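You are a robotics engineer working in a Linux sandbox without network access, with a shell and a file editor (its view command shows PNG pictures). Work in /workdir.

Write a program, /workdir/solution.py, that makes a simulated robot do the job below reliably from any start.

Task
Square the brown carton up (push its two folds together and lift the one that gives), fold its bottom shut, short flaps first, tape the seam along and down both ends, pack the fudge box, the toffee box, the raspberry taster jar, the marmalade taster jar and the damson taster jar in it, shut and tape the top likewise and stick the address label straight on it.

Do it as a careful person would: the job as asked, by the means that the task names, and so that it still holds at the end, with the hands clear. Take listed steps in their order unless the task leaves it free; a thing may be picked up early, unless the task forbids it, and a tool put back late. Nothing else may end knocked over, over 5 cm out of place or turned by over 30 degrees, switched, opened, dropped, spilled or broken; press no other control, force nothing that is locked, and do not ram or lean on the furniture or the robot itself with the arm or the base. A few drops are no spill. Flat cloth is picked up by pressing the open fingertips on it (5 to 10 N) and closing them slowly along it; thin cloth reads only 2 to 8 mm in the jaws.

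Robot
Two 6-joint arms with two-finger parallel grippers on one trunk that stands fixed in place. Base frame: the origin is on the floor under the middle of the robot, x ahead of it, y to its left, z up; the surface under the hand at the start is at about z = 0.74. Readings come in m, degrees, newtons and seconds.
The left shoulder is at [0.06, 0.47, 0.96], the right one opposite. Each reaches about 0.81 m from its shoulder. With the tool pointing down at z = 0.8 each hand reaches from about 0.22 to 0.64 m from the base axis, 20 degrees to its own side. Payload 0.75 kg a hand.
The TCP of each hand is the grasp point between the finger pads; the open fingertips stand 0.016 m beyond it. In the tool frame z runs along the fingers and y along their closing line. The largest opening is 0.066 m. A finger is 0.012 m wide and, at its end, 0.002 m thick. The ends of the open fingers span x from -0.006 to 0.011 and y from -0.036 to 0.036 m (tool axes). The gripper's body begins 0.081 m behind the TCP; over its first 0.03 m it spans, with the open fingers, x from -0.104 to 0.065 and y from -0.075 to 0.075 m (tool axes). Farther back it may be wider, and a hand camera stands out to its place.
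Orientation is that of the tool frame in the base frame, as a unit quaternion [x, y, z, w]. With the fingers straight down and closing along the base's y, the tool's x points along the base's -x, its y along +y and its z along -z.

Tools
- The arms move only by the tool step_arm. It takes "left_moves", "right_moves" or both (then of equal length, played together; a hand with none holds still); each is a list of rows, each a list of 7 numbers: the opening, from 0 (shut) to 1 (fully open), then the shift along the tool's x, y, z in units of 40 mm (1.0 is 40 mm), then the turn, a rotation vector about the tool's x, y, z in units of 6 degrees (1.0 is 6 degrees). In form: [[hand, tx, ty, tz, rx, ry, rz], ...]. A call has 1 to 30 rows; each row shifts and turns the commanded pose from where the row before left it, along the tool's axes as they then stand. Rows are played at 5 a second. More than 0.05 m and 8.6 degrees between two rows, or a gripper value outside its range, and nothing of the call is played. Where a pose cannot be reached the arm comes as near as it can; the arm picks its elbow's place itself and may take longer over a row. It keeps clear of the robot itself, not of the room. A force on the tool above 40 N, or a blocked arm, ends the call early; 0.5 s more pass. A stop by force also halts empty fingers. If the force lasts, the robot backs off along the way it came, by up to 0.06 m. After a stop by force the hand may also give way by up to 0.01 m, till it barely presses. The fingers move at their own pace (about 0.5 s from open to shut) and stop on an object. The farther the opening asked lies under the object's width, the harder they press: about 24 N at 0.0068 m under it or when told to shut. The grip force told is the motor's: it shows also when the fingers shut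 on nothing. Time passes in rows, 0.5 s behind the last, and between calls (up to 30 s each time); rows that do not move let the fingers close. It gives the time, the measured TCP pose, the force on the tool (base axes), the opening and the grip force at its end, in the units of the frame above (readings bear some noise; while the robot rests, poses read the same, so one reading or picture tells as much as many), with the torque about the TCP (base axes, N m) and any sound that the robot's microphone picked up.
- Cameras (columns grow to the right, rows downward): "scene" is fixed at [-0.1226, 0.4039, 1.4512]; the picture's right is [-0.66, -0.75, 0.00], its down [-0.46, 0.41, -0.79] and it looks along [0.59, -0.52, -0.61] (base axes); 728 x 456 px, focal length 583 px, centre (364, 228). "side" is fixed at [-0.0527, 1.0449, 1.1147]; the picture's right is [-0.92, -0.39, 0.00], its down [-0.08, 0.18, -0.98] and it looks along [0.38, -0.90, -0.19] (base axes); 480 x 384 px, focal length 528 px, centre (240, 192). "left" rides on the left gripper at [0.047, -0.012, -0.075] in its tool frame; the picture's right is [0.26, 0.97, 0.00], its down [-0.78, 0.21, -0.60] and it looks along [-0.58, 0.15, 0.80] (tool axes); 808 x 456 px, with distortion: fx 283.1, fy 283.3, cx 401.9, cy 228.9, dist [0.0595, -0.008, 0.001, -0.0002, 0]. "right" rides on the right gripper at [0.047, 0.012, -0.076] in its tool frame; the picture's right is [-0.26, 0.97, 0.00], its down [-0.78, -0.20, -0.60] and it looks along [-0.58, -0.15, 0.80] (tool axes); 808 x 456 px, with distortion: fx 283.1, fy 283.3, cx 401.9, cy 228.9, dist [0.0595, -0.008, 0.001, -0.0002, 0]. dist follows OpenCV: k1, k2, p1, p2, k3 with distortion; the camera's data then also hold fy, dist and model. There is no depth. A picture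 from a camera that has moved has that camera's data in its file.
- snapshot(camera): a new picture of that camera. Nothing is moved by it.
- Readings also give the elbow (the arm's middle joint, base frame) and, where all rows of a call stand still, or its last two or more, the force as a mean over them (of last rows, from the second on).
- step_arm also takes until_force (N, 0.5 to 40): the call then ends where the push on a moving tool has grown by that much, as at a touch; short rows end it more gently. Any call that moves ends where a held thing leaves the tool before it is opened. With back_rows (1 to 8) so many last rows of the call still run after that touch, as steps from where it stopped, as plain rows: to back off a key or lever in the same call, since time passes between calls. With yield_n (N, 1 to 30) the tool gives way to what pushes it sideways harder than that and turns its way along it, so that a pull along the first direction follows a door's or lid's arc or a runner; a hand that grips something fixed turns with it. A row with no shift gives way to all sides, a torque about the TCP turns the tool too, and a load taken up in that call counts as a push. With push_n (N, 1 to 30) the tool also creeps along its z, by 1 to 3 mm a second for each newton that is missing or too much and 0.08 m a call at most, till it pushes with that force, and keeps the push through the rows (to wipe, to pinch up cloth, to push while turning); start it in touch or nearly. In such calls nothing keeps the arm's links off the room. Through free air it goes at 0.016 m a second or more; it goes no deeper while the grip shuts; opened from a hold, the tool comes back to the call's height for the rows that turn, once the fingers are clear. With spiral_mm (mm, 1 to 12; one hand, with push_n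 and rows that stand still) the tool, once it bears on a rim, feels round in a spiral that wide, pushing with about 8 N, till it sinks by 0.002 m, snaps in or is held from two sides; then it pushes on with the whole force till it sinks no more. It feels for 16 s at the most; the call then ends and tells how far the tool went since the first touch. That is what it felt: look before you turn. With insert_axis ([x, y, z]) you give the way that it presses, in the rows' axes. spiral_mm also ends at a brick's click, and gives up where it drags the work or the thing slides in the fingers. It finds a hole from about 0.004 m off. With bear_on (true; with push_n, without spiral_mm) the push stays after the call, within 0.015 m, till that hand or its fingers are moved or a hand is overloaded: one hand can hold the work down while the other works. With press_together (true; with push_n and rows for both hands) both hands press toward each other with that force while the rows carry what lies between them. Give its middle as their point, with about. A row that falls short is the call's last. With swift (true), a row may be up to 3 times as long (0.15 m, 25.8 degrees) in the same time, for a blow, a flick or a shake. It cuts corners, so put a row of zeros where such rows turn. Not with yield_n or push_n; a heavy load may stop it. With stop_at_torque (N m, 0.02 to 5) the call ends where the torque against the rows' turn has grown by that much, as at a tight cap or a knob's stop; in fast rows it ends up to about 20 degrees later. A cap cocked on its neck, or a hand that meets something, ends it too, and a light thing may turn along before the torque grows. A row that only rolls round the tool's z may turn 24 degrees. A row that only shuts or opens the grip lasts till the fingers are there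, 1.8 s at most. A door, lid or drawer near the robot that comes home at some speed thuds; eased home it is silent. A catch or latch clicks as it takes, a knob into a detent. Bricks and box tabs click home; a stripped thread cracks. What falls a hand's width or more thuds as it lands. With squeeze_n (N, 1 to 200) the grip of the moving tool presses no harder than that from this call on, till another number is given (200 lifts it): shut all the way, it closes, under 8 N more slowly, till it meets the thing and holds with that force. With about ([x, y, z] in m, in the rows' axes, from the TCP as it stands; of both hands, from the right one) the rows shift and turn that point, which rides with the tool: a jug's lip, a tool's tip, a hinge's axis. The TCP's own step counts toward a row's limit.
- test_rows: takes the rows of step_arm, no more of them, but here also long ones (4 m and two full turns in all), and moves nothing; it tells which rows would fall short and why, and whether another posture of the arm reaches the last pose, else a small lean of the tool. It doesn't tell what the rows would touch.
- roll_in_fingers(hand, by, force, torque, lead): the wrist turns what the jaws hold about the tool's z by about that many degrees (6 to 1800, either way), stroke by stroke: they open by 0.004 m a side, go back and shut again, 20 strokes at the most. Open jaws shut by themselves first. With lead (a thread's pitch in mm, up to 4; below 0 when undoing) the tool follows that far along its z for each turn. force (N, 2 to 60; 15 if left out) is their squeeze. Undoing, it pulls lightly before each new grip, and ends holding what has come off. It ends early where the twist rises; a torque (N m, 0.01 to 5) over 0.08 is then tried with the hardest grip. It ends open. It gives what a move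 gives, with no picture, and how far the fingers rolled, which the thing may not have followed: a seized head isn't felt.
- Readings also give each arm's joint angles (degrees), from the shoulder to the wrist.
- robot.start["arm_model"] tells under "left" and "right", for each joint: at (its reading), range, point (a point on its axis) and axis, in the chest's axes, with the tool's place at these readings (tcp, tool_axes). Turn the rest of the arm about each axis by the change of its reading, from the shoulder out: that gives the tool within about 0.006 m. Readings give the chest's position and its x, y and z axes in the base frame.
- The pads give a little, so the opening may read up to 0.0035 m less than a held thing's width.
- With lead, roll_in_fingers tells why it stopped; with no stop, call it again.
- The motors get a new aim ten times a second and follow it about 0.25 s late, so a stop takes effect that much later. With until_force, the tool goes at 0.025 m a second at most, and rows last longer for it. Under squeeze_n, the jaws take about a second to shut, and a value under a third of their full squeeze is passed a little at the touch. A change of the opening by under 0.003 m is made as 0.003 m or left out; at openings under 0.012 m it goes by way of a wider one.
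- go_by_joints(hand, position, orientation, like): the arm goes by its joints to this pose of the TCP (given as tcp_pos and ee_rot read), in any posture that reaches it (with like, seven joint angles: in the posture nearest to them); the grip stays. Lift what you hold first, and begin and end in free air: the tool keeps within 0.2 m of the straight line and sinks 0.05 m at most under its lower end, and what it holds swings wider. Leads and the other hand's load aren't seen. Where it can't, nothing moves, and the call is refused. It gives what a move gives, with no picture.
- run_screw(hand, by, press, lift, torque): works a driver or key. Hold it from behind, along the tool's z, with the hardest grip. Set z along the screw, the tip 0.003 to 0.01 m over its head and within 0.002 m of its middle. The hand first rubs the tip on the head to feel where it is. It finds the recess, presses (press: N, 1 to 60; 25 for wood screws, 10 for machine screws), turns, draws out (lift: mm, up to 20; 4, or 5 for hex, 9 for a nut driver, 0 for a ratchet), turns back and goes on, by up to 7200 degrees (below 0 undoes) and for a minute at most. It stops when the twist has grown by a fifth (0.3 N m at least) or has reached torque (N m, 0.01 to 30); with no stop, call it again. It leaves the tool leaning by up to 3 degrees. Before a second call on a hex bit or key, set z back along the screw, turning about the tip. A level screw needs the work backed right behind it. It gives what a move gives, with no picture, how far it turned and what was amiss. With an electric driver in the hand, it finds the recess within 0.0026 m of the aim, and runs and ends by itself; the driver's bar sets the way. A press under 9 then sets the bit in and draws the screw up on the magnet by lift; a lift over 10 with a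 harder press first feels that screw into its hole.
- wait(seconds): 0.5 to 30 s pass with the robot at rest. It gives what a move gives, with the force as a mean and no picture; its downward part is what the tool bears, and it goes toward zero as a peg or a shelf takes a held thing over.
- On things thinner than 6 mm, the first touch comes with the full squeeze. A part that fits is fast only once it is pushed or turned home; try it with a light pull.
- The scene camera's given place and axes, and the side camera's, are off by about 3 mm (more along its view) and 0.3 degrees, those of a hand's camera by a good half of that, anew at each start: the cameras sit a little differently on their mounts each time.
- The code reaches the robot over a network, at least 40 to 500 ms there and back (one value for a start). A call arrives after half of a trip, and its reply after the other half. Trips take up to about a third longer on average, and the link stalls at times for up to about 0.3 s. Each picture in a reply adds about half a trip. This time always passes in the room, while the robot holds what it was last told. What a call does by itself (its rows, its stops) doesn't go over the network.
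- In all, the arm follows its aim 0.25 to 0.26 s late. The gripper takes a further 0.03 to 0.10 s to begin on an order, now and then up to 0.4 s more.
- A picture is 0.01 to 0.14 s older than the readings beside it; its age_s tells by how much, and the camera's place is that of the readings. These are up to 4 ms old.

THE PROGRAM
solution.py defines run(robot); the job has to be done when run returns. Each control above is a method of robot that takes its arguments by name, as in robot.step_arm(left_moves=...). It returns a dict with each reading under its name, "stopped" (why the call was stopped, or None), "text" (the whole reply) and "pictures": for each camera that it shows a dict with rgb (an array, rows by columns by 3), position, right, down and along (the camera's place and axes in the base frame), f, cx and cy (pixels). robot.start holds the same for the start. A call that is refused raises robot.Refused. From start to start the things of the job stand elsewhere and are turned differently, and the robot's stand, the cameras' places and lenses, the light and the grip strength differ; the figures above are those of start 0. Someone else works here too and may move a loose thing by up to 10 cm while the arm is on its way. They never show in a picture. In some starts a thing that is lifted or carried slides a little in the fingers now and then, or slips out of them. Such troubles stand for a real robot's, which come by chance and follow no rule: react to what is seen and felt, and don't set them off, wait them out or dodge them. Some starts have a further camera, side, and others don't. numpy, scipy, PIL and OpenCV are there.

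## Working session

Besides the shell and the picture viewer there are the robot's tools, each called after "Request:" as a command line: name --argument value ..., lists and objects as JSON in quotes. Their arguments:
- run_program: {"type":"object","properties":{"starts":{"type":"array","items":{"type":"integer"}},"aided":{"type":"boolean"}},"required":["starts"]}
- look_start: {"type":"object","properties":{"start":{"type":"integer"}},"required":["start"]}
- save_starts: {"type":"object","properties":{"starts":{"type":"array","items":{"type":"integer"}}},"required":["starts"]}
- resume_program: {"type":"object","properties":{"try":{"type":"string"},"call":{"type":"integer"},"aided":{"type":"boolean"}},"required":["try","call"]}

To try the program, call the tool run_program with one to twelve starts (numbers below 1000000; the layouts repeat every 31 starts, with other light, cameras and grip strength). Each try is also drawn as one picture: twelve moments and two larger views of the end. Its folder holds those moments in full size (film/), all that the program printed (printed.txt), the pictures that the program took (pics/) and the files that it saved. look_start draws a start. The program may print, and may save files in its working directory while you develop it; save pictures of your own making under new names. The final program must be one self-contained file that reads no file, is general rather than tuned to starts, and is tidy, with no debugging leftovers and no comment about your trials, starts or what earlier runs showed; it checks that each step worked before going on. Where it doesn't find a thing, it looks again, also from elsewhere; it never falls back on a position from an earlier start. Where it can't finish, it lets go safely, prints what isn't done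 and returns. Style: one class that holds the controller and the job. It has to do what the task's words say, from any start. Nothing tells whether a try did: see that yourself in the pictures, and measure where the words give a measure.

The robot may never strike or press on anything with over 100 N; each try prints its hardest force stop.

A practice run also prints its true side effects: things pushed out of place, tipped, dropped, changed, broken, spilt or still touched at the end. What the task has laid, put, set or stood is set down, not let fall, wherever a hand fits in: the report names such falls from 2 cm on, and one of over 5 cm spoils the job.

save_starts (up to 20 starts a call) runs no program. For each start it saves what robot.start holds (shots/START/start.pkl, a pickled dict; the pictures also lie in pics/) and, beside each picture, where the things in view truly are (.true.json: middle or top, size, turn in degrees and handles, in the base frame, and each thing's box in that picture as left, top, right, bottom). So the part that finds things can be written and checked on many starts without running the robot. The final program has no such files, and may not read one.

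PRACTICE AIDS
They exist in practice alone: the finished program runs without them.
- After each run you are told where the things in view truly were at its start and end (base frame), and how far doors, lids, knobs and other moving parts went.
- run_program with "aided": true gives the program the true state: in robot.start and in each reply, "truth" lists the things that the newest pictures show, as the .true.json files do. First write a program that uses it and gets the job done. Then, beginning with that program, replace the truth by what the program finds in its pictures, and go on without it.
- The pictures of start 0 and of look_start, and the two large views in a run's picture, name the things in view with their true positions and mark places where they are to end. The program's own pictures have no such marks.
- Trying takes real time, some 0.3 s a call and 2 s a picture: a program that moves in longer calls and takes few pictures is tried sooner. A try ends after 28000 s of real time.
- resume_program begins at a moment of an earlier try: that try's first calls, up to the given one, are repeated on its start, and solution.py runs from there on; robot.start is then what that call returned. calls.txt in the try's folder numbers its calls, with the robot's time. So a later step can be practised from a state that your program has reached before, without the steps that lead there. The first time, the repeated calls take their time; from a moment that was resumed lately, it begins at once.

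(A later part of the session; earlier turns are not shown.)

```bash
cd /workdir && cat src/a_vision.py src/a_world.py src/c_look.py
```

```text
def camera_axes(data):
    return Rotation.from_matrix(np.column_stack([data['right'], data['down'], data['along']])).as_matrix()


def project(view, points):
    """Pixel and depth of each point."""
    local = (points - view.position) @ view.axes
    xy = np.clip(local[..., :2] / np.maximum(local[..., 2:], 1e-3), -50, 50)
    square = np.minimum((xy * xy).sum(-1, keepdims=True), 3.0)
    k1, k2, p1, p2, _ = view.distortion
    xy = xy * (1 + square * (k1 + k2 * square) + 2 * (xy @ [p2, p1])[..., None]) + square * [p2, p1]
    return xy * np.diag(view.lens)[:2] + view.lens[:2, 2], local[..., 2]


def match_features(views):
    """For features seen in two views: the two views' numbers, and the rays in each camera's own frame."""
    sift, found = cv2.SIFT_create(1200, contrastThreshold=0.012), []
    for view in views:
        keys, marks = sift.detectAndCompute(cv2.cvtColor(view.rgb, cv2.COLOR_RGB2GRAY), view.clear)
        xy = cv2.undistortPoints(cv2.KeyPoint_convert(keys)[:, None], view.lens, view.distortion)[:, 0]
        found.append((xy, np.sqrt(marks / marks.sum(1, keepdims=True))))
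    rows = []
    for (i, (a, marks)), (j, (b, others)) in itertools.combinations(enumerate(found), 2):
        pairs = np.array([[*a[m.queryIdx], 1, *b[m.trainIdx], 1, i, j] for m, n in cv2.BFMatcher().knnMatch(marks, others, k=2)
                          if m.distance < 0.72 * n.distance])
        if len(pairs) >= 12:
            agree = cv2.findEssentialMat(pairs[:, 0:2], pairs[:, 3:5], np.eye(3), cv2.RANSAC, 0.999, 0.004)[1]
            if agree is not None and agree.sum() >= 10:
                rows += list(pairs[agree[:, 0] > 0][::1 + agree.sum() // 80])
    rows = np.array(rows).reshape(-1, 8)
    rays = [ray / np.linalg.norm(ray, axis=1, keepdims=True) for ray in (rows[:, 0:3], rows[:, 3:6])]
    return rows[:, 6].astype(int), rows[:, 7].astype(int), rays


def features(view, colour):
    """For each pixel: the way an edge runs there (as cosine and sine of twice its angle), and whether it has the colour."""
    rgb = cv2.GaussianBlur(view.rgb.astype(np.float32), (0, 0), 0.8)
    image = np.log(rgb + 15)
    image = 2.5 * image - 1.5 * image.mean(2, keepdims=True)
    gx, gy = (cv2.Sobel(image, -1, dx, 1 - dx, scale=1 / 8) for dx in (1, 0))
    strength = (gx * gx + gy * gy).sum(2) + EDGE ** 2
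    tinted = np.zeros_like(strength)
    if colour:
        hue, saturation, value = cv2.split(cv2.cvtColor(rgb / 255, cv2.COLOR_RGB2HSV))
        tinted[(np.abs((hue - colour.hue + 180) % 360 - 180) <= colour.tolerance) & (value > colour.value)
               & (saturation > colour.saturation[0]) & (saturation < colour.saturation[1])] = 1
    return np.dstack([(gy * gy - gx * gx).sum(2) / strength, -2 * (gx * gy).sum(2) / strength, tinted]) * view.clear[..., None]


def samples(model, pitch):
    """Points on a model's edges with the way that the edge runs, then its coloured spots, which have none."""
    rows = [np.c_[np.reshape(model.spots, (-1, 3)), np.zeros((len(model.spots), 3))]]
    for block, axis in itertools.product(model.blocks, range(3)):
        count = round(2 * block.half[axis] / pitch - 0.2)
        ticks = [(2 * np.arange(count) + 1) / max(count, 1) - 1 if k == axis else (-1, 1) for k in range(3)]
        points = block.centre + (np.stack(np.meshgrid(*ticks), -1).reshape(-1, 3) * block.half) @ block.R.T
        rows.append(np.c_[points, np.tile(block.R[:, axis], (len(points), 1))])
    for x, y, z, radius in model.rings:
        rows.append([[x + radius * cos(a), y + radius * sin(a), z, -sin(a), cos(a), 0]
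                     for a in np.linspace(0, 360, max(12, round(6 * radius / pitch)), endpoint=False)])
    return np.hsplit(np.vstack(rows), 2)


def in_sight(points, eye, blocks):
    seen = np.ones(len(points), bool)
    for block in blocks:
        start, end = (points - block.centre) @ block.R, (eye - block.centre) @ block.R
        with np.errstate(divide='ignore', invalid='ignore'):
            cuts = (np.array([-1, 1])[:, None, None] * (block.half - 0.0002) - start) / (end - start)
        seen &= np.maximum(cuts.min(0).max(1), 0) > np.minimum(cuts.max(0).min(1), 1)
    return seen


def placed(points, poses, shift=1):
    """The points at each pose (x, y, yaw in radians)."""
    x, y, yaw = poses.T[:, :, None].astype(np.float32)
    c, s, (px, py, pz) = np.cos(yaw), np.sin(yaw), points.T.astype(np.float32)
    return np.stack([c * px - s * py + x * shift, s * px + c * py + y * shift, pz + 0 * x], -1)


def support(view, image, model, points, ways, poses):
    """How well the picture bears out each point at each pose, and which of the points it can show."""
    x, y, yaw = np.median(poses, axis=0)
    pixels, depth = project(view, placed(points, np.array([[x, y, yaw]]))[0])
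    column, row = np.clip(pixels, -1, 2000).astype(int).T
    seen = in_sight(points, spin(2, -yaw) @ (view.position - [x, y, 0]), model.blocks) & (depth > 0.03)
    shown = seen & (column >= 0) & (row >= 0) & (column < image.shape[1]) & (row < image.shape[0])
    shown[shown] = view.clear[row[shown], column[shown]] > 0
    values = np.zeros((len(poses), len(points)))
    if seen.any():
        world = placed(points[seen], poses)
        pixels, depth = project(view, world)
        run = project(view, world + 0.002 * placed(ways[seen], poses, 0))[0] - pixels
        u, v = np.moveaxis(run / (np.linalg.norm(run, axis=-1, keepdims=True) + 1e-6), -1, 0)
        found = cv2.remap(image, pixels.astype(np.float32), None, cv2.INTER_LINEAR)
        values[:, seen] = (depth > 0.03) * np.where(ways[seen].any(1), found[..., 0] * (u * u - v * v) + found[..., 1] * 2 * u * v, found[..., 2])
    return values, shown


def fit(views, model, guess, spread, step=0.012):
    """The pose (x, y, yaw) within the spread of a guess at which a model lies best on the pictures' edges and colours."""
    images = [features(view, model.colour) for view in views]
    points, ways = samples(model, 0.01)
    scale = np.array([1, 1, 1 / np.sqrt((points[:, :2] ** 2).sum(1).mean())]) * (np.array(spread) > 0)
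    guess, spread = (np.array([x, y, math.radians(yaw)]) for x, y, yaw in (guess, spread))

    def grid(about, counts):
        return about + np.array(list(itertools.product(*(range(-n, n + 1) for n in counts)))) * scale * step
    groups, keep = [grid(guess, np.ceil(spread / (scale * step + 1e-9)).astype(int))], 12
    while True:
        points, ways = samples(model, max(0.008, 1.5 * step))
        edge = ways.any(1)
        sizes = [v.lens[0, 0] * step / np.linalg.norm(v.position - [*np.median(groups[0], axis=0)[:2], TABLE]) for v in views]
        blurred = [cv2.GaussianBlur(image, (0, 0), max(0.8, 0.6 * size)) * np.float32([max(1, size / 5)] * 2 + [1])
                   for image, size in zip(images, sizes)]
        weights, found = np.where(edge, 1 / edge.sum(), 1 / max(1, len(model.spots))), []
        for poses in groups:
            scores = np.concatenate([sum(support(v, image, model, points, ways, part)[0] @ weights for v, image in zip(views, blurred))
                                     for part in np.array_split(poses, 1 + len(poses) // 2000)])
            for _ in range(keep if len(groups) == 1 else 1):
                best = poses[scores.argmax()]
                found.append((scores.max(), best))
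                scores[(np.abs(poses - best) <= 2.1 * scale * step).all(1)] = -np.inf
        found.sort(key=lambda pair: -pair[0])
        if step < 0.0005:
            break
        step, keep = step / 2, max(1, keep // 2)
        groups = [grid(pose, 2 * (scale > 0)) for _, pose in found[:2 * keep]]
    best = found[0][1]
    values, shown = map(np.array, zip(*(support(v, image, model, points, ways, best[None]) for v, image in zip(views, blurred))))
    edges, tint = ((values[:, 0] * shown)[:, part].sum() / max(1, shown[:, part].sum()) for part in (edge, ~edge))
    return Fit(best[:2], math.degrees(best[2]), edges, tint, shown[:, edge].sum() / edge.sum())


def believed(found, model):
    return found.shown > 0.4 and (found.edges > 0.45 and found.tint > 0.4 if model.colour else found.edges > 0.25)


def likeliest(views, make, values, found):
    """The value for which the model made of it, lying as found, is best borne out by the pictures."""
    images, pose = [cv2.GaussianBlur(features(v, None), (0, 0), 2) for v in views], np.r_[found.place, math.radians(found.yaw)]

    def score(value):
        model = make(value)
        points, ways = samples(model, 0.008)
        rated = [support(v, image, model, points, ways, pose[None]) for v, image in zip(views, images)]
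        return sum((values[0] - 0.1)[shown].sum() for values, shown in rated)
    return max(values, key=score)


def top_view(views, points):
    """The colour at each of an array of points, as most pictures have it: hue, saturation and value."""
    layers = []
    for view in views:
        pixels, depth = project(view, points)
        shown = cv2.remap(view.clear, pixels.astype(np.float32), None, cv2.INTER_NEAREST) * (depth > 0.03) > 0
        layers.append(np.ma.array(cv2.remap(view.rgb, pixels.astype(np.float32), None, cv2.INTER_LINEAR), mask=np.dstack([~shown] * 3)))
    return cv2.split(cv2.cvtColor(np.ma.median(np.ma.stack(layers), axis=0).filled(0).astype(np.float32) / 255, cv2.COLOR_RGB2HSV))


def slab(x, y, z):
    """An upright block with the given extents."""
    low, high = np.array([x, y, z], float).T
    return Block((low + high) / 2, np.eye(3), (high - low) / 2)


def moved(block, place, yaw, margin=0.0):
    R = turn(Z, yaw)
    return Block(np.r_[place[:2], 0] + R @ block.centre, R @ block.R, block.half + margin)


def jar_model(colour):
    top, radius = TABLE + JAR.size[2], JAR.size[0] / 2
    return Model((), [(0, 0, top, radius)], [(0.013 * cos(a), 0.013 * sin(a), top) for a in range(0, 360, 60)], colour)


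def box_model(size, colour):
    x, y, top = size[0] / 2, size[1] / 2, TABLE + size[2]
    spots = [(a * (x - 0.008), b * (y - 0.006), top) for a in np.linspace(-1, 1, 5) for b in (-1, 1)]
    return Model([slab((-x, x), (-y, y), (TABLE, top))], (), spots, colour)


def gun_model():
    """Its handle, the roll with its hub, and the roller."""
    x, y, top = 0.035, 0.0095, TABLE + 0.054
    spots = [(a, -0.0145, TABLE + 0.04) for a in np.linspace(-0.137, -0.037, 6)]
    spots += [(x + 0.026 * cos(a), y + 0.026 * sin(a), top) for a in range(0, 360, 60)]
    rings = [(x, y, top, 0.054), (x, y, top, 0.036), (0.144, -0.049, top, 0.012)]
    return Model([slab((-0.15, -0.027), (-0.0255, -0.0035), (TABLE + 0.013, TABLE + 0.043))], rings, spots, RED)


def label_model(height):
    x, y = np.array(LABEL) / 2
    spots = [(a, b, height) for a in np.linspace(-0.045, 0.045, 5) for b in (-0.033, 0.033)]
    return Model([slab((-x, x), (-y, y), (height - 0.0005, height))], (), spots, WHITE)


def flat_model():
    """The flat carton's upper walls, a short and a long one, with their flaps."""
    half, blocks = (LENGTH + WIDTH) / 2, []
    for (a, b), top, flap, slot in (((half - WIDTH, half), 0.009, FLAP - 0.004, 0.003), ((-half, half - WIDTH), 0.012, FLAP, 0.001)):
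        blocks.append(slab((-DEPTH / 2, DEPTH / 2), (a, b), (TABLE, TABLE + top)))
        blocks += [slab(sorted((s * DEPTH / 2, s * (DEPTH / 2 + flap))), (a + slot, b - slot), (TABLE, TABLE + top)) for s in (-1, 1)]
    return Model(blocks)


def tube_model(opened):
    """The carton lying on a long wall, with its short walls raised by so many degrees."""
    up, foot, reach = np.array([0, -cos(opened), sin(opened)]), Z * (TABLE + BOARD / 2), DEPTH / 2 + FLAP
    walls = [Block(foot + up * k * (WIDTH + BOARD), np.eye(3), np.array([reach, LENGTH / 2, BOARD / 2])) for k in (0, 1)]
    walls += [Block(foot + up * (WIDTH + BOARD) / 2 + Y * s * (LENGTH + BOARD) / 2, np.column_stack([X, up, np.cross(X, up)]),
                    np.array([reach - 0.004, WIDTH / 2, BOARD / 2])) for s in (-1, 1)]
    return Model(walls)


def carton_model(rim, flaps):
    """The standing carton: four walls, then its upper flaps, each folded in by its angle."""
    walls, leaves = [], []
    for name, (out, half, sunk) in FLAPS.items():
        side, width = np.cross(Z, out), (LENGTH + WIDTH) / 2 - half
        walls.append(Block(out * (half + BOARD / 2) + Z * (rim - sunk + TABLE) / 2, np.column_stack([out, side, Z]),
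                           np.array([BOARD / 2, width + BOARD / 2, (rim - sunk - TABLE) / 2])))
        R = turn(-side, flaps[name]) @ walls[-1].R
        leaves.append(Block(out * (half + BOARD / 2) + Z * (rim - sunk) + R[:, 2] * FLAP / 2, R, np.array([BOARD / 2, width - 0.002, FLAP / 2])))
    return Model(walls + leaves)


RED, WHITE = Colour(4, 12, (0.35, 1), 0.2), Colour(0, 180, (-1, 0.22), 0.55)
MODELS = {'fudge box': box_model(GOODS['fudge box'].size, Colour(214, 16, (0.28, 1), 0.15)),
          'toffee box': box_model(GOODS['toffee box'].size, Colour(135, 30, (0.28, 1), 0.15)),
          'raspberry taster jar': jar_model(RED),
          'marmalade taster jar': jar_model(Colour(28, 9, (0.68, 1), 0.4)),
          'damson taster jar': jar_model(Colour(290, 30, (0.2, 1), 0.15)),
          'tape gun': gun_model(), 'label': label_model(FEEDER), 'carton': flat_model()}

# The room that each thing takes up, and how far it may be turned at the start.
BULK = {name: [slab(*np.outer(good.size[:2], [-0.5, 0.5]), (TABLE, TABLE + good.size[2]))] for name, good in GOODS.items()}
BULK['tape gun'] = [slab((-0.153, -0.02), (-0.03, -0.004), (TABLE, TABLE + 0.044)),
                    slab((-0.02, 0.087), (-0.045, 0.06), (TABLE, TABLE + 0.058)),
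                    slab((0.08, 0.153), (-0.063, -0.015), (TABLE, TABLE + 0.058))]
BULK['label'] = [slab((-0.057, 0.0), (-0.038, 0.038), (FEEDER - 0.003, FEEDER)), slab((-0.03, 0.095), (-0.057, 0.057), (TABLE, FEEDER))]
BULK['carton'] = [slab((-0.127, 0.127), (-0.18, 0.18), (TABLE, TABLE + 0.012))]
TURNS = {name: 0 if GOODS.get(name) is JAR else 90 if name in GOODS else 45 for name in MODELS}
FLARED = {'left': 0, 'right': 0, 'far': -50, 'near': -50}
UPRIGHT, UPSIDE_DOWN = TABLE + DEPTH + 0.002, TABLE + DEPTH + FLAP      # the height of the carton's rim

# The part of the table that is searched, as points a centimetre apart.
GRID = np.stack(np.meshgrid(np.arange(0.19, 0.85, 0.01), np.arange(-0.7, 0.7, 0.01), TABLE, indexing='ij'), -1)[:, :, 0]

    # ---------------------------------------------------------------- looking

    def look(self, camera):
        """A new picture, with the arms masked out."""
        data = self.robot.snapshot(camera=camera)['pictures'][camera]
        lens = np.array([[data['f'], 0, data['cx']], [0, data.get('fy', data['f']), data['cy']], [0, 0, 1]])
        place = np.array(data['position']), camera_axes(data)
        if camera in HANDS:
            position, axes = self.mount[camera]
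            R = place[1] @ axes.T
            place = inverse(camera, place[0] - R @ position, R)
            place = self.joints(camera) if place is None else place
        view = View(camera, data['rgb'], lens, np.array(data.get('dist', np.zeros(5)), float), place,
                    *self.camera_pose(camera, place), None)
        return view._replace(clear=self.unhidden(view))

    def camera_pose(self, camera, place):
        """A camera's true position and axes, from its given place or from its arm's joint readings."""
        error = self.mount_error[camera]
        if camera not in HANDS:
            return place[0] + error[:3], exp(error[3:]) @ place[1]
        (p, R), (position, axes) = forward(camera, place + self.offset[camera]), self.mount[camera]
        return p + R @ (position + error[:3]), R @ exp(error[3:]) @ axes

    def unhidden(self, view):
        """The pixels that no arm covers."""
        clear = np.ones(view.rgb.shape[:2], np.uint8)
        for hand in HANDS:
            p, R, joints, _ = linkage(hand, self.joints(hand) + self.offset[hand])
            parts = [p + part @ R.T for part in finger_shapes(self.width(hand)) + [self.load[hand]]]
            if hand != view.camera:
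                cube = shell(*[(-0.04, 0.04)] * 3, 1)
                parts += [p + part @ R.T for part in HAND_PARTS]
                parts += [np.vstack([a + (b - a) * t + cube for t in np.linspace(0, 1, 6)])
                          for a, b in ((joints[1], joints[2]), (joints[2], joints[3]))]
            for part in parts:
                pixels, depth = project(view, part)
                if (depth > 0.01).sum() > 2:
                    cv2.fillConvexPoly(clear, cv2.convexHull(pixels[depth > 0.01].astype(np.int32)), 0)
        return cv2.erode(clear, np.ones((15, 15), np.uint8))

    def pictures(self, *cameras):
        """Lets the arms come to rest first."""
        self.follow({h: [self.aim[h]] for h in HANDS if h in cameras})
        return [self.look(camera) for camera in cameras]

    def survey(self, swing):
        """Pictures of the table from many postures; they also tell the errors of the arms' readings."""
        views = []
        for posture in np.radians(np.add(SURVEY, [swing, 0, 0, 0, 0, 2 * swing])):
            self.travel(**{h: Aim(*forward(h, posture + self.offset[h]), 1.0) for h in HANDS})
            views += self.pictures(*HANDS)
        return views + [self.look('scene')]

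    def calibrate(self, views):
        """Finds the joint offsets and camera mounts with which the rays to matched features meet."""
        first, second, rays = match_features(views)
        if len(first) < 300:
            raise Mishap('the cameras show too little to calibrate the arms')

        def misses(x):
            for h, values in zip(HANDS, x[:24].reshape(2, 12)):
                self.offset[h], self.mount_error[h] = values[:6] * JOINT_ERROR, values[6:] * MOUNT_ERROR
            self.mount_error['scene'] = x[24:] * MOUNT_ERROR * 1.7
            positions, axes = map(np.array, zip(*(self.camera_pose(v.camera, v.place) for v in views)))
            a, b = (np.einsum('nij,nj->ni', axes[index], ray) for index, ray in zip((first, second), rays))
            u, w = (np.cross(positions[second] - positions[first], ray) for ray in (a, b))
            return np.r_[(u * b).sum(1) / np.sqrt((u * u + w * w).sum(1)) * 283, x * 0.5]
        x = np.zeros(30)
        for pixels in (10, 3, 1, 0.5):
            x = least_squares(misses, x, loss='cauchy', f_scale=pixels, max_nfev=12).x
        if np.median(np.abs(misses(x))) > 0.6:
            raise Mishap('the pictures do not agree with the arms')
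        self.aim = {h: Aim(*self.pose(h), 1.0) for h in HANDS}
        return [v._replace(**dict(zip(('position', 'axes'), self.camera_pose(v.camera, v.place)))) for v in views]

    def study(self):
        """Calibrates the arms and finds the things; it looks again from other postures where that fails."""
        self.blocks['unknown'] = [slab((0.25, 0.75), (-0.6, 0.6), (TABLE, 0.86)), slab((0.69, 1), (-0.7, 0.7), (TABLE, 1.1))]
        views = self.calibrate(self.survey(self.random.uniform(-8, 0) if self.offset['left'].any() else 0))
        for name, model in MODELS.items():
            found = fit(views, model, (0.47, 0, 0), (0.25, 0.55, TURNS[name]), 0.022 if name == 'carton' else 0.016)
            self.check(believed(found, model), f'the {name} is nowhere to be seen')
            self.record(name, found.place, found.yaw)
        self.map_table(views)
        del self.blocks['unknown']

    def map_table(self, views):
        """Notes how much bare table there is round each point of the grid, and where the leaflet stands."""
        hue, saturation, value = colours = top_view(views, GRID)
        usual = [np.median(channel) for channel in colours]
        bare = (np.abs(hue - usual[0]) < 8) & (np.abs(saturation - usual[1]) < 0.13) & (value > 0.55 * usual[2])
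        bare |= gap(GRID.reshape(-1, 3), [self.blocks[name][0] for name in GOODS]).reshape(bare.shape) < 0.04
        self.room = cv2.distanceTransform(np.pad(cv2.medianBlur(bare.astype(np.uint8), 3), 1), cv2.DIST_L2, 5)[1:-1, 1:-1] * 0.01
        white = (saturation < 0.22) & (value > 0.75 * usual[2]) & (GRID[..., 0] > 0.6)
        count, patches = cv2.connectedComponents(cv2.morphologyEx(white.astype(np.uint8), cv2.MORPH_OPEN, np.ones((3, 3))))
        if count > 1:
            x, y, _ = GRID[patches == 1 + np.bincount(patches.ravel())[1:].argmax()].T
            self.blocks['leaflet'] = [slab((np.percentile(x, 8), 1), (y.min(), y.max()), (TABLE, 1.05))]

    def record(self, name, place, yaw):
        self.places[name] = np.array(place[:2]), yaw
        self.blocks[name] = [moved(block, place, yaw) for block in BULK[name]]

    def record_carton(self, rim, yaw, **flaps):
        self.rim, self.yaw, self.flaps = np.array(rim), yaw, {**self.flaps, **flaps}
        self.blocks['carton'] = [moved(block, rim, yaw, 0.004) for block in carton_model(rim[2], self.flaps).blocks]

    def view_aim(self, hand, target, bearing):
        """A clear posture near the present one in which the hand's camera sees the target between the fingers."""
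        sight, here = frame([-0.34, 0.09 * SIDE[hand], 0.94], x=X), self.solve(hand, self.aim[hand])
        out, options = unit((target - shoulder(hand)) * [1, 1, 0]), []
        for aside, slope, roll in itertools.product((0, -25, 25), (52, 66), range(0, 360, 30)):
            look = turn(Z, bearing + aside) @ out * cos(slope) - Z * sin(slope)
            R = turn(look, roll) @ frame(look, x=Z) @ sight.T
            aim = Aim(target - look * 0.3 - R @ self.mount[hand][0], R, 1.0)
            q = inverse(hand, aim.p, R)
            if leeway(q) > 4:
                options.append((min(self.clearance(hand, q) / 0.04, 1) - 0.1 * np.linalg.norm(q - here) - abs(aside) / 200 - slope / 200, aim))
        self.check(options, f'the {hand} hand cannot look at {np.round(target, 2)}')
        return max(options, key=lambda option: option[0])[1]

    def find(self, name, model, target, yaw, turns, hands, from_here=False):
        """Looks for a thing near where it was, from one side after another; gives its fit and the pictures."""
        for bearing in (None,) * from_here + (0, 40, -40):
            if bearing is not None:
                self.travel(**{h: self.view_aim(h, target, bearing * SIDE[h]) for h in hands})
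            views, reach = self.pictures(*hands, 'scene'), 0.11 if not bearing else 0.22
            found = fit(views, model, (*target[:2], yaw), (reach, reach, turns))
            if believed(found, model) and fit(views[:-1], model, (*found.place, found.yaw), (0, 0, 0), 0).shown > 0.4:
                return found, views
        raise Mishap(f'the {name} is nowhere to be seen')

    def locate(self, name, *hands, from_here=False):
        """Finds a thing again; tells how far it is from where it was."""
        place, yaw = self.places[name]
        target = np.r_[place, self.blocks[name][0].centre[2]]
        found, _ = self.find(name, MODELS[name], target, yaw if name not in GOODS else 0, TURNS[name], hands, from_here)
        self.record(name, found.place, found.yaw)
        return np.linalg.norm(found.place - place)

    def locate_carton(self, *flaps):
        """Finds the standing carton again, and the angles of the flaps named."""
        height = self.rim[2]
        found, views = self.find('carton', carton_model(height, self.flaps), self.rim - Z * 0.02, self.yaw, 20, HANDS)
        for flap in flaps:
            self.flaps[flap] = likeliest(views, lambda angle: carton_model(height, {**self.flaps, flap: angle}), range(-75, 96, 5), found)
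        if flaps:
            found = fit(views, carton_model(height, self.flaps), (*found.place, found.yaw), (0.006, 0.006, 3), 0.004)
        self.record_carton(np.r_[found.place, height], found.yaw)
```

```bash
cd /workdir && cat src/d_goods.py src/e_carton.py
```

```text
    # ---------------------------------------------------------------- picking things up and setting them down

    @staticmethod
    def upright_aim(point, heading, tilt, grip):
        """Fingertips at a point with the jaws level; the tool leans toward its camera by the tilt."""
        R = turn(Z, heading) @ frame(-Z, x=-X) @ turn(Y, -tilt)
        return Aim(point - R @ [0.003, 0, TIP], R, grip)

    @staticmethod
    def finger_aim(hand, point, push=(0, 0, 0), grip=0.0):
        """Fingertips at a point, the tool leaning toward its shoulder no more than the reach needs."""
        out = unit((point - shoulder(hand)) * [1, 1, 0])
        frames = [frame(out * sin(tilt) - Z * cos(tilt), x=-out - Z) for tilt in range(0, 55, 3)]
        aims = [Aim(point - R @ [0.003, 0, TIP], R, grip, push) for R in frames]
        return max(aims, key=lambda a: min(leeway(inverse(hand, a.p, a.R)), 12) - a.R[2, 2])

    @staticmethod
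    def above(hand, aim, up):
        """Higher up, and leant toward the hand's shoulder as far as the reach needs."""
        axis = np.cross(Z, aim.p - shoulder(hand))
        aims = (shifted(aim, Z * up, R=turn(axis, -tilt) @ aim.R) for tilt in range(0, 40, 2))
        return next((a for a in aims if leeway(inverse(hand, a.p, a.R)) >= 4), shifted(aim, Z * up))

    def ease(self, hand, aims, blocks):
        """How comfortably a hand takes the aims among the blocks, up to 1; below zero it cannot."""
        qs = [inverse(hand, aim.p, aim.R) for aim in aims]
        slack = min(map(leeway, qs))
        if slack < 2:
            return -1.0
        return min(slack / 15, 1.0, *((self.clearance(hand, q, aim.grip, blocks) - 0.002) / 0.012 for q, aim in zip(qs, aims)))

    def grasp(self, hand, name, place, yaw, tilts, blocks=None):
        """The easiest way for a hand to hold a thing that stands there."""
        good, now, options = GOODS[name], self.aim[hand].R, []
        for tilt, heading in itertools.product(tilts, range(-180, 180, 15) if good is JAR else (yaw, yaw + 180)):
            aim = self.upright_aim(np.r_[place, TABLE + good.size[2] - HOLD], heading, tilt, 1.0)
            ease = self.ease(hand, [shifted(aim, Z * up) for up in (0, 0.035, 0.07)], blocks or self.obstacles('table', name))
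            options.append(Grasp(ease - 0.02 * np.linalg.norm(log(now.T @ aim.R)) - abs(tilt) / 400, hand, aim, heading, tilt))
        return max(options, key=lambda option: option.ease)

    def slot(self, name):
        return GOODS[name].slots[sum(GOODS[other] is GOODS[name] for other in self.packed)]

    def packing_grasp(self, name, place, yaw):
        """The easiest grasp with which a thing can go from there into the open carton."""
        blocks = self.obstacles('table', name)
        if self.keep_out:
            blocks += [moved(block, PACKING, 0, 0.008) for block in carton_model(UPRIGHT, FLARED).blocks]
        return max((self.grasp(h, name, place, yaw, [self.slot(name).tilt], blocks) for h in HANDS), key=lambda grasp: grasp.ease)

    def free_at(self, name, places, yaw, margin, blocks):
        """Whether a thing at each of the places would be that far from all the blocks."""
        good = GOODS[name]
        ends = np.outer(np.linspace(-0.5, 0.5, 3), turn(Z, yaw)[:, 0]) * (good.size[0] - good.size[1])
        points = np.c_[places, np.full(len(places), TABLE + 0.005)][:, None] + ends
        return gap(points.reshape(-1, 3), blocks).reshape(-1, 3).min(1) > good.size[1] * (0.5 if good is JAR else 0.62) + margin

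    def in_the_way(self, name):
        place, yaw = self.places[name]
        return bool(self.keep_out) and not self.free_at(name, place[None], yaw, -0.004, self.keep_out)[0]

    def spots(self, name, hand, yaw, margin):
        """Places for a thing on bare table and near the hand, the handiest first."""
        spots = GRID[::2, ::2][self.room[::2, ::2] > GOODS[name].size[0] / 2 + 0.02][:, :2]
        reach = np.linalg.norm(spots - shoulder(hand)[:2], axis=1)
        good = self.free_at(name, spots, yaw, margin, self.obstacles('table', name)) & (reach < 0.72) & (reach > 0.24)
        cost = np.linalg.norm(spots - self.places[name][0], axis=1) + np.maximum(reach - 0.45, 0) * 1.5
        return spots[good][np.argsort(cost[good])]

    def worth(self, name, place, yaw):
        """3 where a thing can wait to be packed; else 2 where the left hand, which has more room, can take it; 1 the right."""
        off = not self.keep_out or self.free_at(name, place[None], yaw, 0.008, self.keep_out)[0]
        if off and self.packing_grasp(name, place, yaw).ease > 0.45:
            return 3
        return next((worth for worth, h in zip((2, 1), HANDS) if self.grasp(h, name, place, yaw, TILTS).ease > 0.35), 0)

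    def pick(self, name, hand, tilt):
        for _ in range(4):
            grasp = self.grasp(hand, name, *self.places[name], [tilt])
            self.check(grasp.ease > 0, f'the {name} cannot be taken where it is')
            self.travel(**{hand: shifted(grasp.aim, Z * 0.07)})
            if self.locate(name, hand, from_here=True) < 0.015 and np.linalg.norm(self.aim[hand].p - grasp.aim.p) < 0.08:
                break
        else:
            raise Mishap(f'the {name} does not stay where it is')
        place, yaw = self.places[name]
        askew = 0 if GOODS[name] is JAR else (yaw - grasp.heading + 90) % 180 - 90
        aim = self.upright_aim(np.r_[place, TABLE + GOODS[name].size[2] - HOLD], grasp.heading + askew, tilt, 1.0)
        self.move(0.1, **{hand: [shifted(aim, Z * 0.06), shifted(aim, Z * 0.025)]})
        self.settle(hand, within=0.003)
        self.move(0.06, **{hand: aim})
        self.settle(hand, within=0.002)
        self.follow({hand: [aim._replace(grip=0.0)] * 6}, squeeze_n=GOODS[name].squeeze)
        self.check_hold(hand, name)
        thing = self.blocks[name][0]
        self.load[hand] = (shell(*np.outer(thing.half, [-1, 1])) @ thing.R.T + thing.centre - aim.p) @ aim.R
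        self.held[hand] = name
        self.move(0.1, **{hand: shifted(self.aim[hand], Z * 0.07)})
        self.check_hold(hand, name)
        self.mark('picked')

    def check_hold(self, hand, name):
        self.check(abs(self.width(hand) - GOODS[name].size[1]) < 0.006, f'the {name} is not in the fingers')

    def put(self, hand, aim, approach):
        """Sets down what the hand holds, by way of the aims given, and goes back the same way."""
        self.travel(**{hand: approach[0]})
        self.settle(hand, within=0.003)
        self.check_hold(hand, self.held[hand])
        self.move(0.08, **{hand: [*approach[1:], shifted(aim, Z * 0.012)]})
        self.settle(hand, within=0.002)
        self.move(0.04, hold=1, **{hand: aim})
        self.mark('set')
        opening = min(1.0, self.width(hand) / SPAN + 0.17)
        self.let_go(hand, opening)
        self.move(0.1, **{hand: [a._replace(grip=opening) for a in (shifted(aim, -aim.R[:, 2] * 0.02), *approach[::-1])]})

    def let_go(self, hand, opening):
        self.grip(hand, opening, squeeze_n=200)
        self.held[hand], self.load[hand], self.contact[hand] = None, np.empty((0, 3)), Z * TIP

    def carry(self, name, worth):
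        """Takes a thing to a spot of that worth; tells whether there was a way to."""
        for hand in HANDS:
            ease, _, _, _, tilt = self.grasp(hand, name, *self.places[name], TILTS)
            for yaw in (0, 45, 90, -45)[:(ease > 0.1) * (1 if GOODS[name] is JAR else 4)]:
                spots = self.spots(name, hand, yaw, 0.03 if worth == 3 else 0.015)
                if worth == 3 and self.keep_out:
                    spots = spots[self.free_at(name, spots, yaw, 0.008, self.keep_out)]
                for spot in spots[:40 if worth == 3 else None]:
                    down = self.grasp(hand, name, spot, yaw, [tilt])
                    if down.ease > 0.4 and self.worth(name, spot, yaw) >= worth:
                        self.pick(name, hand, tilt)
                        self.put(hand, down.aim._replace(grip=0.0), [shifted(down.aim, Z * 0.07, grip=0.0)])
                        self.record(name, spot, yaw)
                        return True
        return False

    def drag_aims(self, name, hand, start, goal):
        top = TABLE + GOODS[name].size[2]
        return [self.finger_aim(hand, np.r_[start + (goal - start) * t, top]) for t in np.linspace(0, 1, 5)]

    def drag(self, name, worth):
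        """Draws a box to a spot of that worth under a fingertip; tells whether there was a way to."""
        (place, yaw), blocks = self.places[name], self.obstacles('table', name)
        options = [(np.linalg.norm(spot - place), h, spot) for h in HANDS for spot in self.spots(name, h, yaw, 0.008)]
        for far, hand, spot in sorted(options * (GOODS[name] is not JAR), key=lambda option: option[0]):
            if (0.015 < far < 0.25 and self.free_at(name, np.linspace(place, spot, 12)[2:], yaw, -0.002, blocks).all()
                    and self.worth(name, spot, yaw) >= worth and self.ease(hand, self.drag_aims(name, hand, place, spot), blocks) > 0):
                break
        else:
            return False
        self.travel(**{hand: shifted(self.drag_aims(name, hand, place, spot)[0], Z * 0.06, grip=1.0)})
        if self.locate(name, hand, from_here=True) < 0.01:
            aims = self.drag_aims(name, hand, self.places[name][0], spot)
            self.travel(**{hand: shifted(aims[0], Z * 0.03)})
            self.settle(hand, within=0.003)
            self.move(0.05, **{hand: [aims[0], *(aim._replace(push=-Z * 4) for aim in aims), aims[-1]]})
            self.move(**{hand: [shifted(aims[-1], Z * 0.02), shifted(aims[-1], Z * 0.06, grip=1.0)]})
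            self.record(name, spot, yaw)
            self.locate(name, hand, from_here=True)
        return True

    def arrange(self, amiss):
        """Moves things until none is amiss, or none of those that are can be moved."""
        for _ in range(16):
            names = sorted(filter(amiss, self.unpacked()), key=lambda name: self.places[name][0][0] - self.places[name][0][1])
            now = {name: min(2, self.worth(name, *self.places[name])) for name in names}
            try:
                if not any(shift(name, worth) for worth in (3, 2, 1) for shift in (self.carry, self.drag) for name in names if worth > now[name]):
                    return
            except Mishap as mishap:
                self.recover(mishap)

    def unpacked(self):
        return [name for name in GOODS if name not in self.packed]

    def hard_to_pack(self, name):
        return self.in_the_way(name) or self.packing_grasp(name, *self.places[name]).ease < 0.25

    # ---------------------------------------------------------------- squaring the carton up

    def choose_workplace(self):
        """Where the carton is turned, the right hand has to keep clear of the gun."""
        self.turning = PACKING + [0, np.clip(self.places['tape gun'][0][1] + 0.41, 0, 0.11)]
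        self.squaring = self.turning - [0, WIDTH / 2]
        self.workplace = slab((0, 0.51), (-0.3, self.turning[1] + 0.37), (TABLE, 1))

    def clear_workplace(self):
        """Takes the goods off the place where the carton is worked on, and off its way there."""
        place, yaw = self.places['carton']
        way = [moved(BULK['carton'][0], place + (self.squaring - place) * t, yaw * (1 - t)) for t in np.linspace(0.3, 1, 4)]
        self.keep_out = [self.workplace, *way]
        self.arrange(self.in_the_way)
        self.check(not any(map(self.in_the_way, GOODS)), 'there is no room to work on the carton')

    def press_aims(self, t, height, force=0.0, grip=0.0):
        """A fingertip of each hand on the flat carton, so far along its way to where it is squared up."""
        place, yaw = self.places['carton']
        middle, along = np.r_[place + (self.squaring - place) * t, TABLE + height], turn(Z, yaw * (1 - t)) @ Y
        return {h: self.finger_aim(h, middle + along * SIDE[h] * 0.13, -Z * force, grip) for h in HANDS}

    def slide_flat(self):
        for _ in range(5):
            self.clear_workplace()
            self.travel(**self.press_aims(0, 0.1, grip=1.0))
            if self.locate('carton', *HANDS, from_here=True) > 0.015:
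                continue
            place, yaw = self.places['carton']
            if np.linalg.norm(place - self.squaring) > 0.012 or abs(yaw) > 3:
                self.move(**self.press_aims(0, 0.03))
                self.sweep(0.08, [self.press_aims(0, 0.008), self.press_aims(0, 0.008, 7)], hold=1)
                self.sweep(0.08, [self.press_aims(t, 0.008, 7) for t in (0.33, 0.67, 1)], hold=1)
                self.sweep(0.15, [self.press_aims(1, 0.008), self.press_aims(1, 0.03), self.press_aims(1, 0.1, grip=1.0)])
                self.record('carton', self.squaring, 0)
                self.locate('carton', *HANDS, from_here=True)
                place, yaw = self.places['carton']
            if np.linalg.norm(place - self.squaring) < 0.015 and abs(yaw) < 4:
                return
        raise Mishap('the flat carton does not come to its place')

    def fold_aims(self, opened, force=0.0, apart=0.0, up=0.0):
        """One edge of each hand's shut fingertips on a fold of the carton, which is opened by so many degrees.

        The right fold rises until its wall stands; from there on, the left one does."""
        right, left = min(opened, 84), max(0, opened - 84)
        folds = {'left': LENGTH * np.array([0, cos(left), sin(left)]), 'right': WIDTH * np.array([0, -cos(right), sin(right)])}
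        tools = {'left': (frame([0, -sin(45), -cos(45)], x=-X), [0.003, -0.002, TIP]),
                 'right': (frame([0, sin(38), -cos(38)], x=-Y), [-0.004, 0, TIP])}
        place, yaw = self.places['carton']
        R, line, aims = turn(Z, yaw), unit(folds['left'] - folds['right']), {}
        for h, (axes, edge) in tools.items():
            point = folds[h] + [0, (WIDTH - LENGTH) / 2 + SIDE[h] * apart, TABLE + BOARD + up + self.level[h]] - axes @ edge
            aims[h] = Aim(np.r_[place, 0] + R @ point, R @ axes, 0.0, -SIDE[h] * force * R @ line)
        return aims

    def bend(self, first, last, force):
        self.sweep(0.07, [self.fold_aims(angle, force(angle)) for angle in np.linspace(first, last, 2 + int(abs(last - first) / 5))])

    def open_flat(self):
        """Pushes the folds together, lifts the one that gives, and bends the creases well past square."""
        def force(angle):
            return np.interp(angle, [2, 15, 50, 90], [17, 15, 10, 7])
        self.level = dict.fromkeys(HANDS, 0.0)
        self.travel(**self.fold_aims(2, apart=0.014, up=0.04))
        self.settle(*HANDS, within=0.003)
        down = self.fold_aims(2, apart=0.014, up=-0.005)
        self.sweep(0.04, [down, {h: aim._replace(push=-Z * 3) for h, aim in down.items()}], hold=1)
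        tips = np.array([[x, y, TIP] for x in (-0.004, 0.01) for y in (-0.002, 0.002)])
        self.level = {h: np.clip(min(self.point(h, tip)[2] for tip in tips) - TABLE, -0.005, 0.005) for h in HANDS}
        self.mark('touched')
        self.sweep(0.03, [self.fold_aims(2, apart=0.014), self.fold_aims(2, apart=-0.002), self.fold_aims(2, 17)], hold=1)
        self.mark('pushed')
        self.bend(2, 12, force)
        self.bend(12, 50, force)
        self.mark('half')
        if abs(np.linalg.norm(self.point('left', Z * TIP) - self.point('right', Z * TIP)) - 0.328) > 0.018:
            self.bend(50, 2, lambda angle: 8)
            self.move(0.05, **self.fold_aims(2, apart=0.02, up=0.01))
            raise Mishap('the carton did not open')
        self.bend(50, 84, force)
        self.bend(84, 132, force)
        self.move(hold=8, **self.fold_aims(132, 7))
        self.mark('bent')
        self.bend(132, 90, lambda angle: np.interp(angle, [90, 132], [2, 6]))
        self.move(0.05, **self.fold_aims(76, apart=0.02, up=0.003))
        self.move(**self.fold_aims(76, apart=0.06, up=0.03))
        place, yaw = self.places['carton']
        self.record_tube(place + turn(Z, yaw)[:2, 1] * WIDTH / 2, yaw, 80)
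        self.mark('tube')

    def record_tube(self, place, yaw, opened):
        self.places['tube'], self.opened = (place, yaw), opened
        self.blocks['carton'] = [moved(block, place, yaw, 0.006) for block in tube_model(opened).blocks]

    def locate_tube(self):
        place, yaw = self.places['tube']
        found, views = self.find('carton', tube_model(self.opened), np.r_[place, TABLE + 0.1], yaw, 15, HANDS)
        for _ in range(2):
            self.opened = likeliest(views, tube_model, range(50, 112, 2), found)
            found = fit(views, tube_model(self.opened), (*found.place, found.yaw), (0.008, 0.025, 3), 0.005)
        self.record_tube(found.place, found.yaw, self.opened)

    def stand_up(self):
        """Clamps the tube by its short walls, which squares it, and stands it on its top flaps."""
        self.locate_tube()
        place, yaw = self.places['tube']
        middle = np.r_[place - turn(Z, yaw)[:2, 1] * WIDTH / 2 * cos(self.opened), TABLE + 0.084]
        aloft, down, slant = np.r_[self.turning, 0.92], np.r_[self.turning, UPSIDE_DOWN - DEPTH / 2], 0.04 * abs(cos(self.opened))
        self.travel(**self.clamp_aims(middle + Z * 0.02, yaw, 90, apart=0.03 + slant))
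        self.sweep(0.05, [self.clamp_aims(middle, yaw, 90, apart=0.02 + slant), self.clamp_aims(middle, yaw, 90)])
        self.move(hold=1, **self.clamp_aims(middle, yaw, 90, force=10))
        self.check_clamp()
        self.mark('tube clamped')
        self.sweep(0.08, [self.clamp_aims(aloft, 0, pitch, force=10) for pitch in (90, 120, 150, 180)])
        self.check_clamp()
        self.move(0.08, **self.clamp_aims(down + Z * 0.015, 0, 180, force=10))
        self.move(0.04, hold=1, **self.clamp_aims(down, 0, 180, force=10))
        self.sweep(0.05, [self.clamp_aims(down, 0, 180), self.clamp_aims(down, 0, 180, apart=0.04)])
        self.record_carton(np.r_[self.turning, UPSIDE_DOWN], 0, **dict.fromkeys(FLAPS, 0))
        self.mark('stood')

    def check_clamp(self):
        span = np.linalg.norm(self.point('left', Z * TIP) - self.point('right', Z * TIP))
        self.check(abs(span - LENGTH - 2 * BOARD) < 0.016, 'the carton is not between the hands')

    def clamp_aims(self, centre, yaw, pitch, leans=(0, 0), apart=0.0, force=0.0):
        """Open fingertips on both short walls; at pitch 0 they are level and the hand cameras face down."""
        aims, along = {}, turn(Z, yaw) @ Y
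        for h, lean in zip(HANDS, leans):
            s = SIDE[h]
            R = turn(Z, yaw) @ turn(Y, pitch) @ turn(X, s * lean) @ frame(-s * Y, x=-Z)
            tips = centre + s * along * (LENGTH / 2 + BOARD + apart + 0.007 * abs(sin(lean)))
            aims[h] = Aim(tips - R @ [0.003, 0, TIP], R, 1.0, -s * along * force)
        return aims

    def on_carton(self, along, across, up):
        """A point given from the middle of the carton's rim: along the seam, across it and up."""
        return self.rim + turn(Z, self.yaw) @ [across, along, up]

    def tool(self, tilt_across, tilt_along, heading):
        """Tool axes in the carton's frame: pointing down, turned by the heading, then leant toward +x and +y."""
        lean = np.radians([-tilt_along, tilt_across, 0])
        return turn(Z, self.yaw) @ exp(lean) @ turn(Z, heading) @ frame(-Z, x=-X)

    def on_flap(self, flap, angle, radius, aside=0.0):
        """A point on the outer face of a flap that is folded in by the angle, and the face's normal."""
        out, half, sunk = FLAPS[flap]
        along, normal = Z * cos(angle) - out * sin(angle), out * cos(angle) + Z * sin(angle)
        point = out * half - Z * sunk + along * radius + normal * BOARD + np.abs(np.cross(Z, out)) * aside
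        return self.rim + turn(Z, self.yaw) @ point, turn(Z, self.yaw) @ normal

    def push_aim(self, flap, angle, radius, aside, R, grip, force=0.0):
        """The foremost corner of the fingertips on a flap, with their middle at that radius."""
        point, normal = self.on_flap(flap, angle, radius, aside)
        corners = np.array([[x, y * (grip * SPAN / 2 + 0.002), 0] for x in (-0.007, 0.007) for y in (-1, 1)]) @ R.T
        return Aim(point - R @ [0.003, 0, TIP] - normal * (corners @ normal).min(), R, grip, -force * normal)

    def pull_aim(self, flap, angle, radius, aside, R, force=0.0):
        """Open fingers astride a flap, the tip of the outer one on it."""
        point, normal = self.on_flap(flap, angle, radius, aside)
        outer = np.sign(R[:, 1] @ turn(Z, self.yaw) @ FLAPS[flap][0])
        return Aim(point - R @ [0.003, outer * SPAN / 2, TIP], R, 1.0, -force * normal)

    def pinch_aim(self, flap, angle, radius, aside, R, grip, push=(0, 0, 0)):
        """Fingers on both faces of a flap and turned with it; R is for the upright flap."""
        point, normal = self.on_flap(flap, angle, radius, aside)
        R = turn(np.cross(turn(Z, self.yaw) @ FLAPS[flap][0], Z), angle) @ R
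        return Aim(point - normal * BOARD / 2 - R @ [0.003, 0, TIP], R, grip, push)

    def sweep(self, speed, poses, **more):
        """Both hands through a list of aims for the two."""
        return self.move(speed, **{h: [pose[h] for pose in poses] for h in HANDS}, **more)

    def way(self, along, across, up):
        return turn(Z, self.yaw) @ [across, along, up]
```

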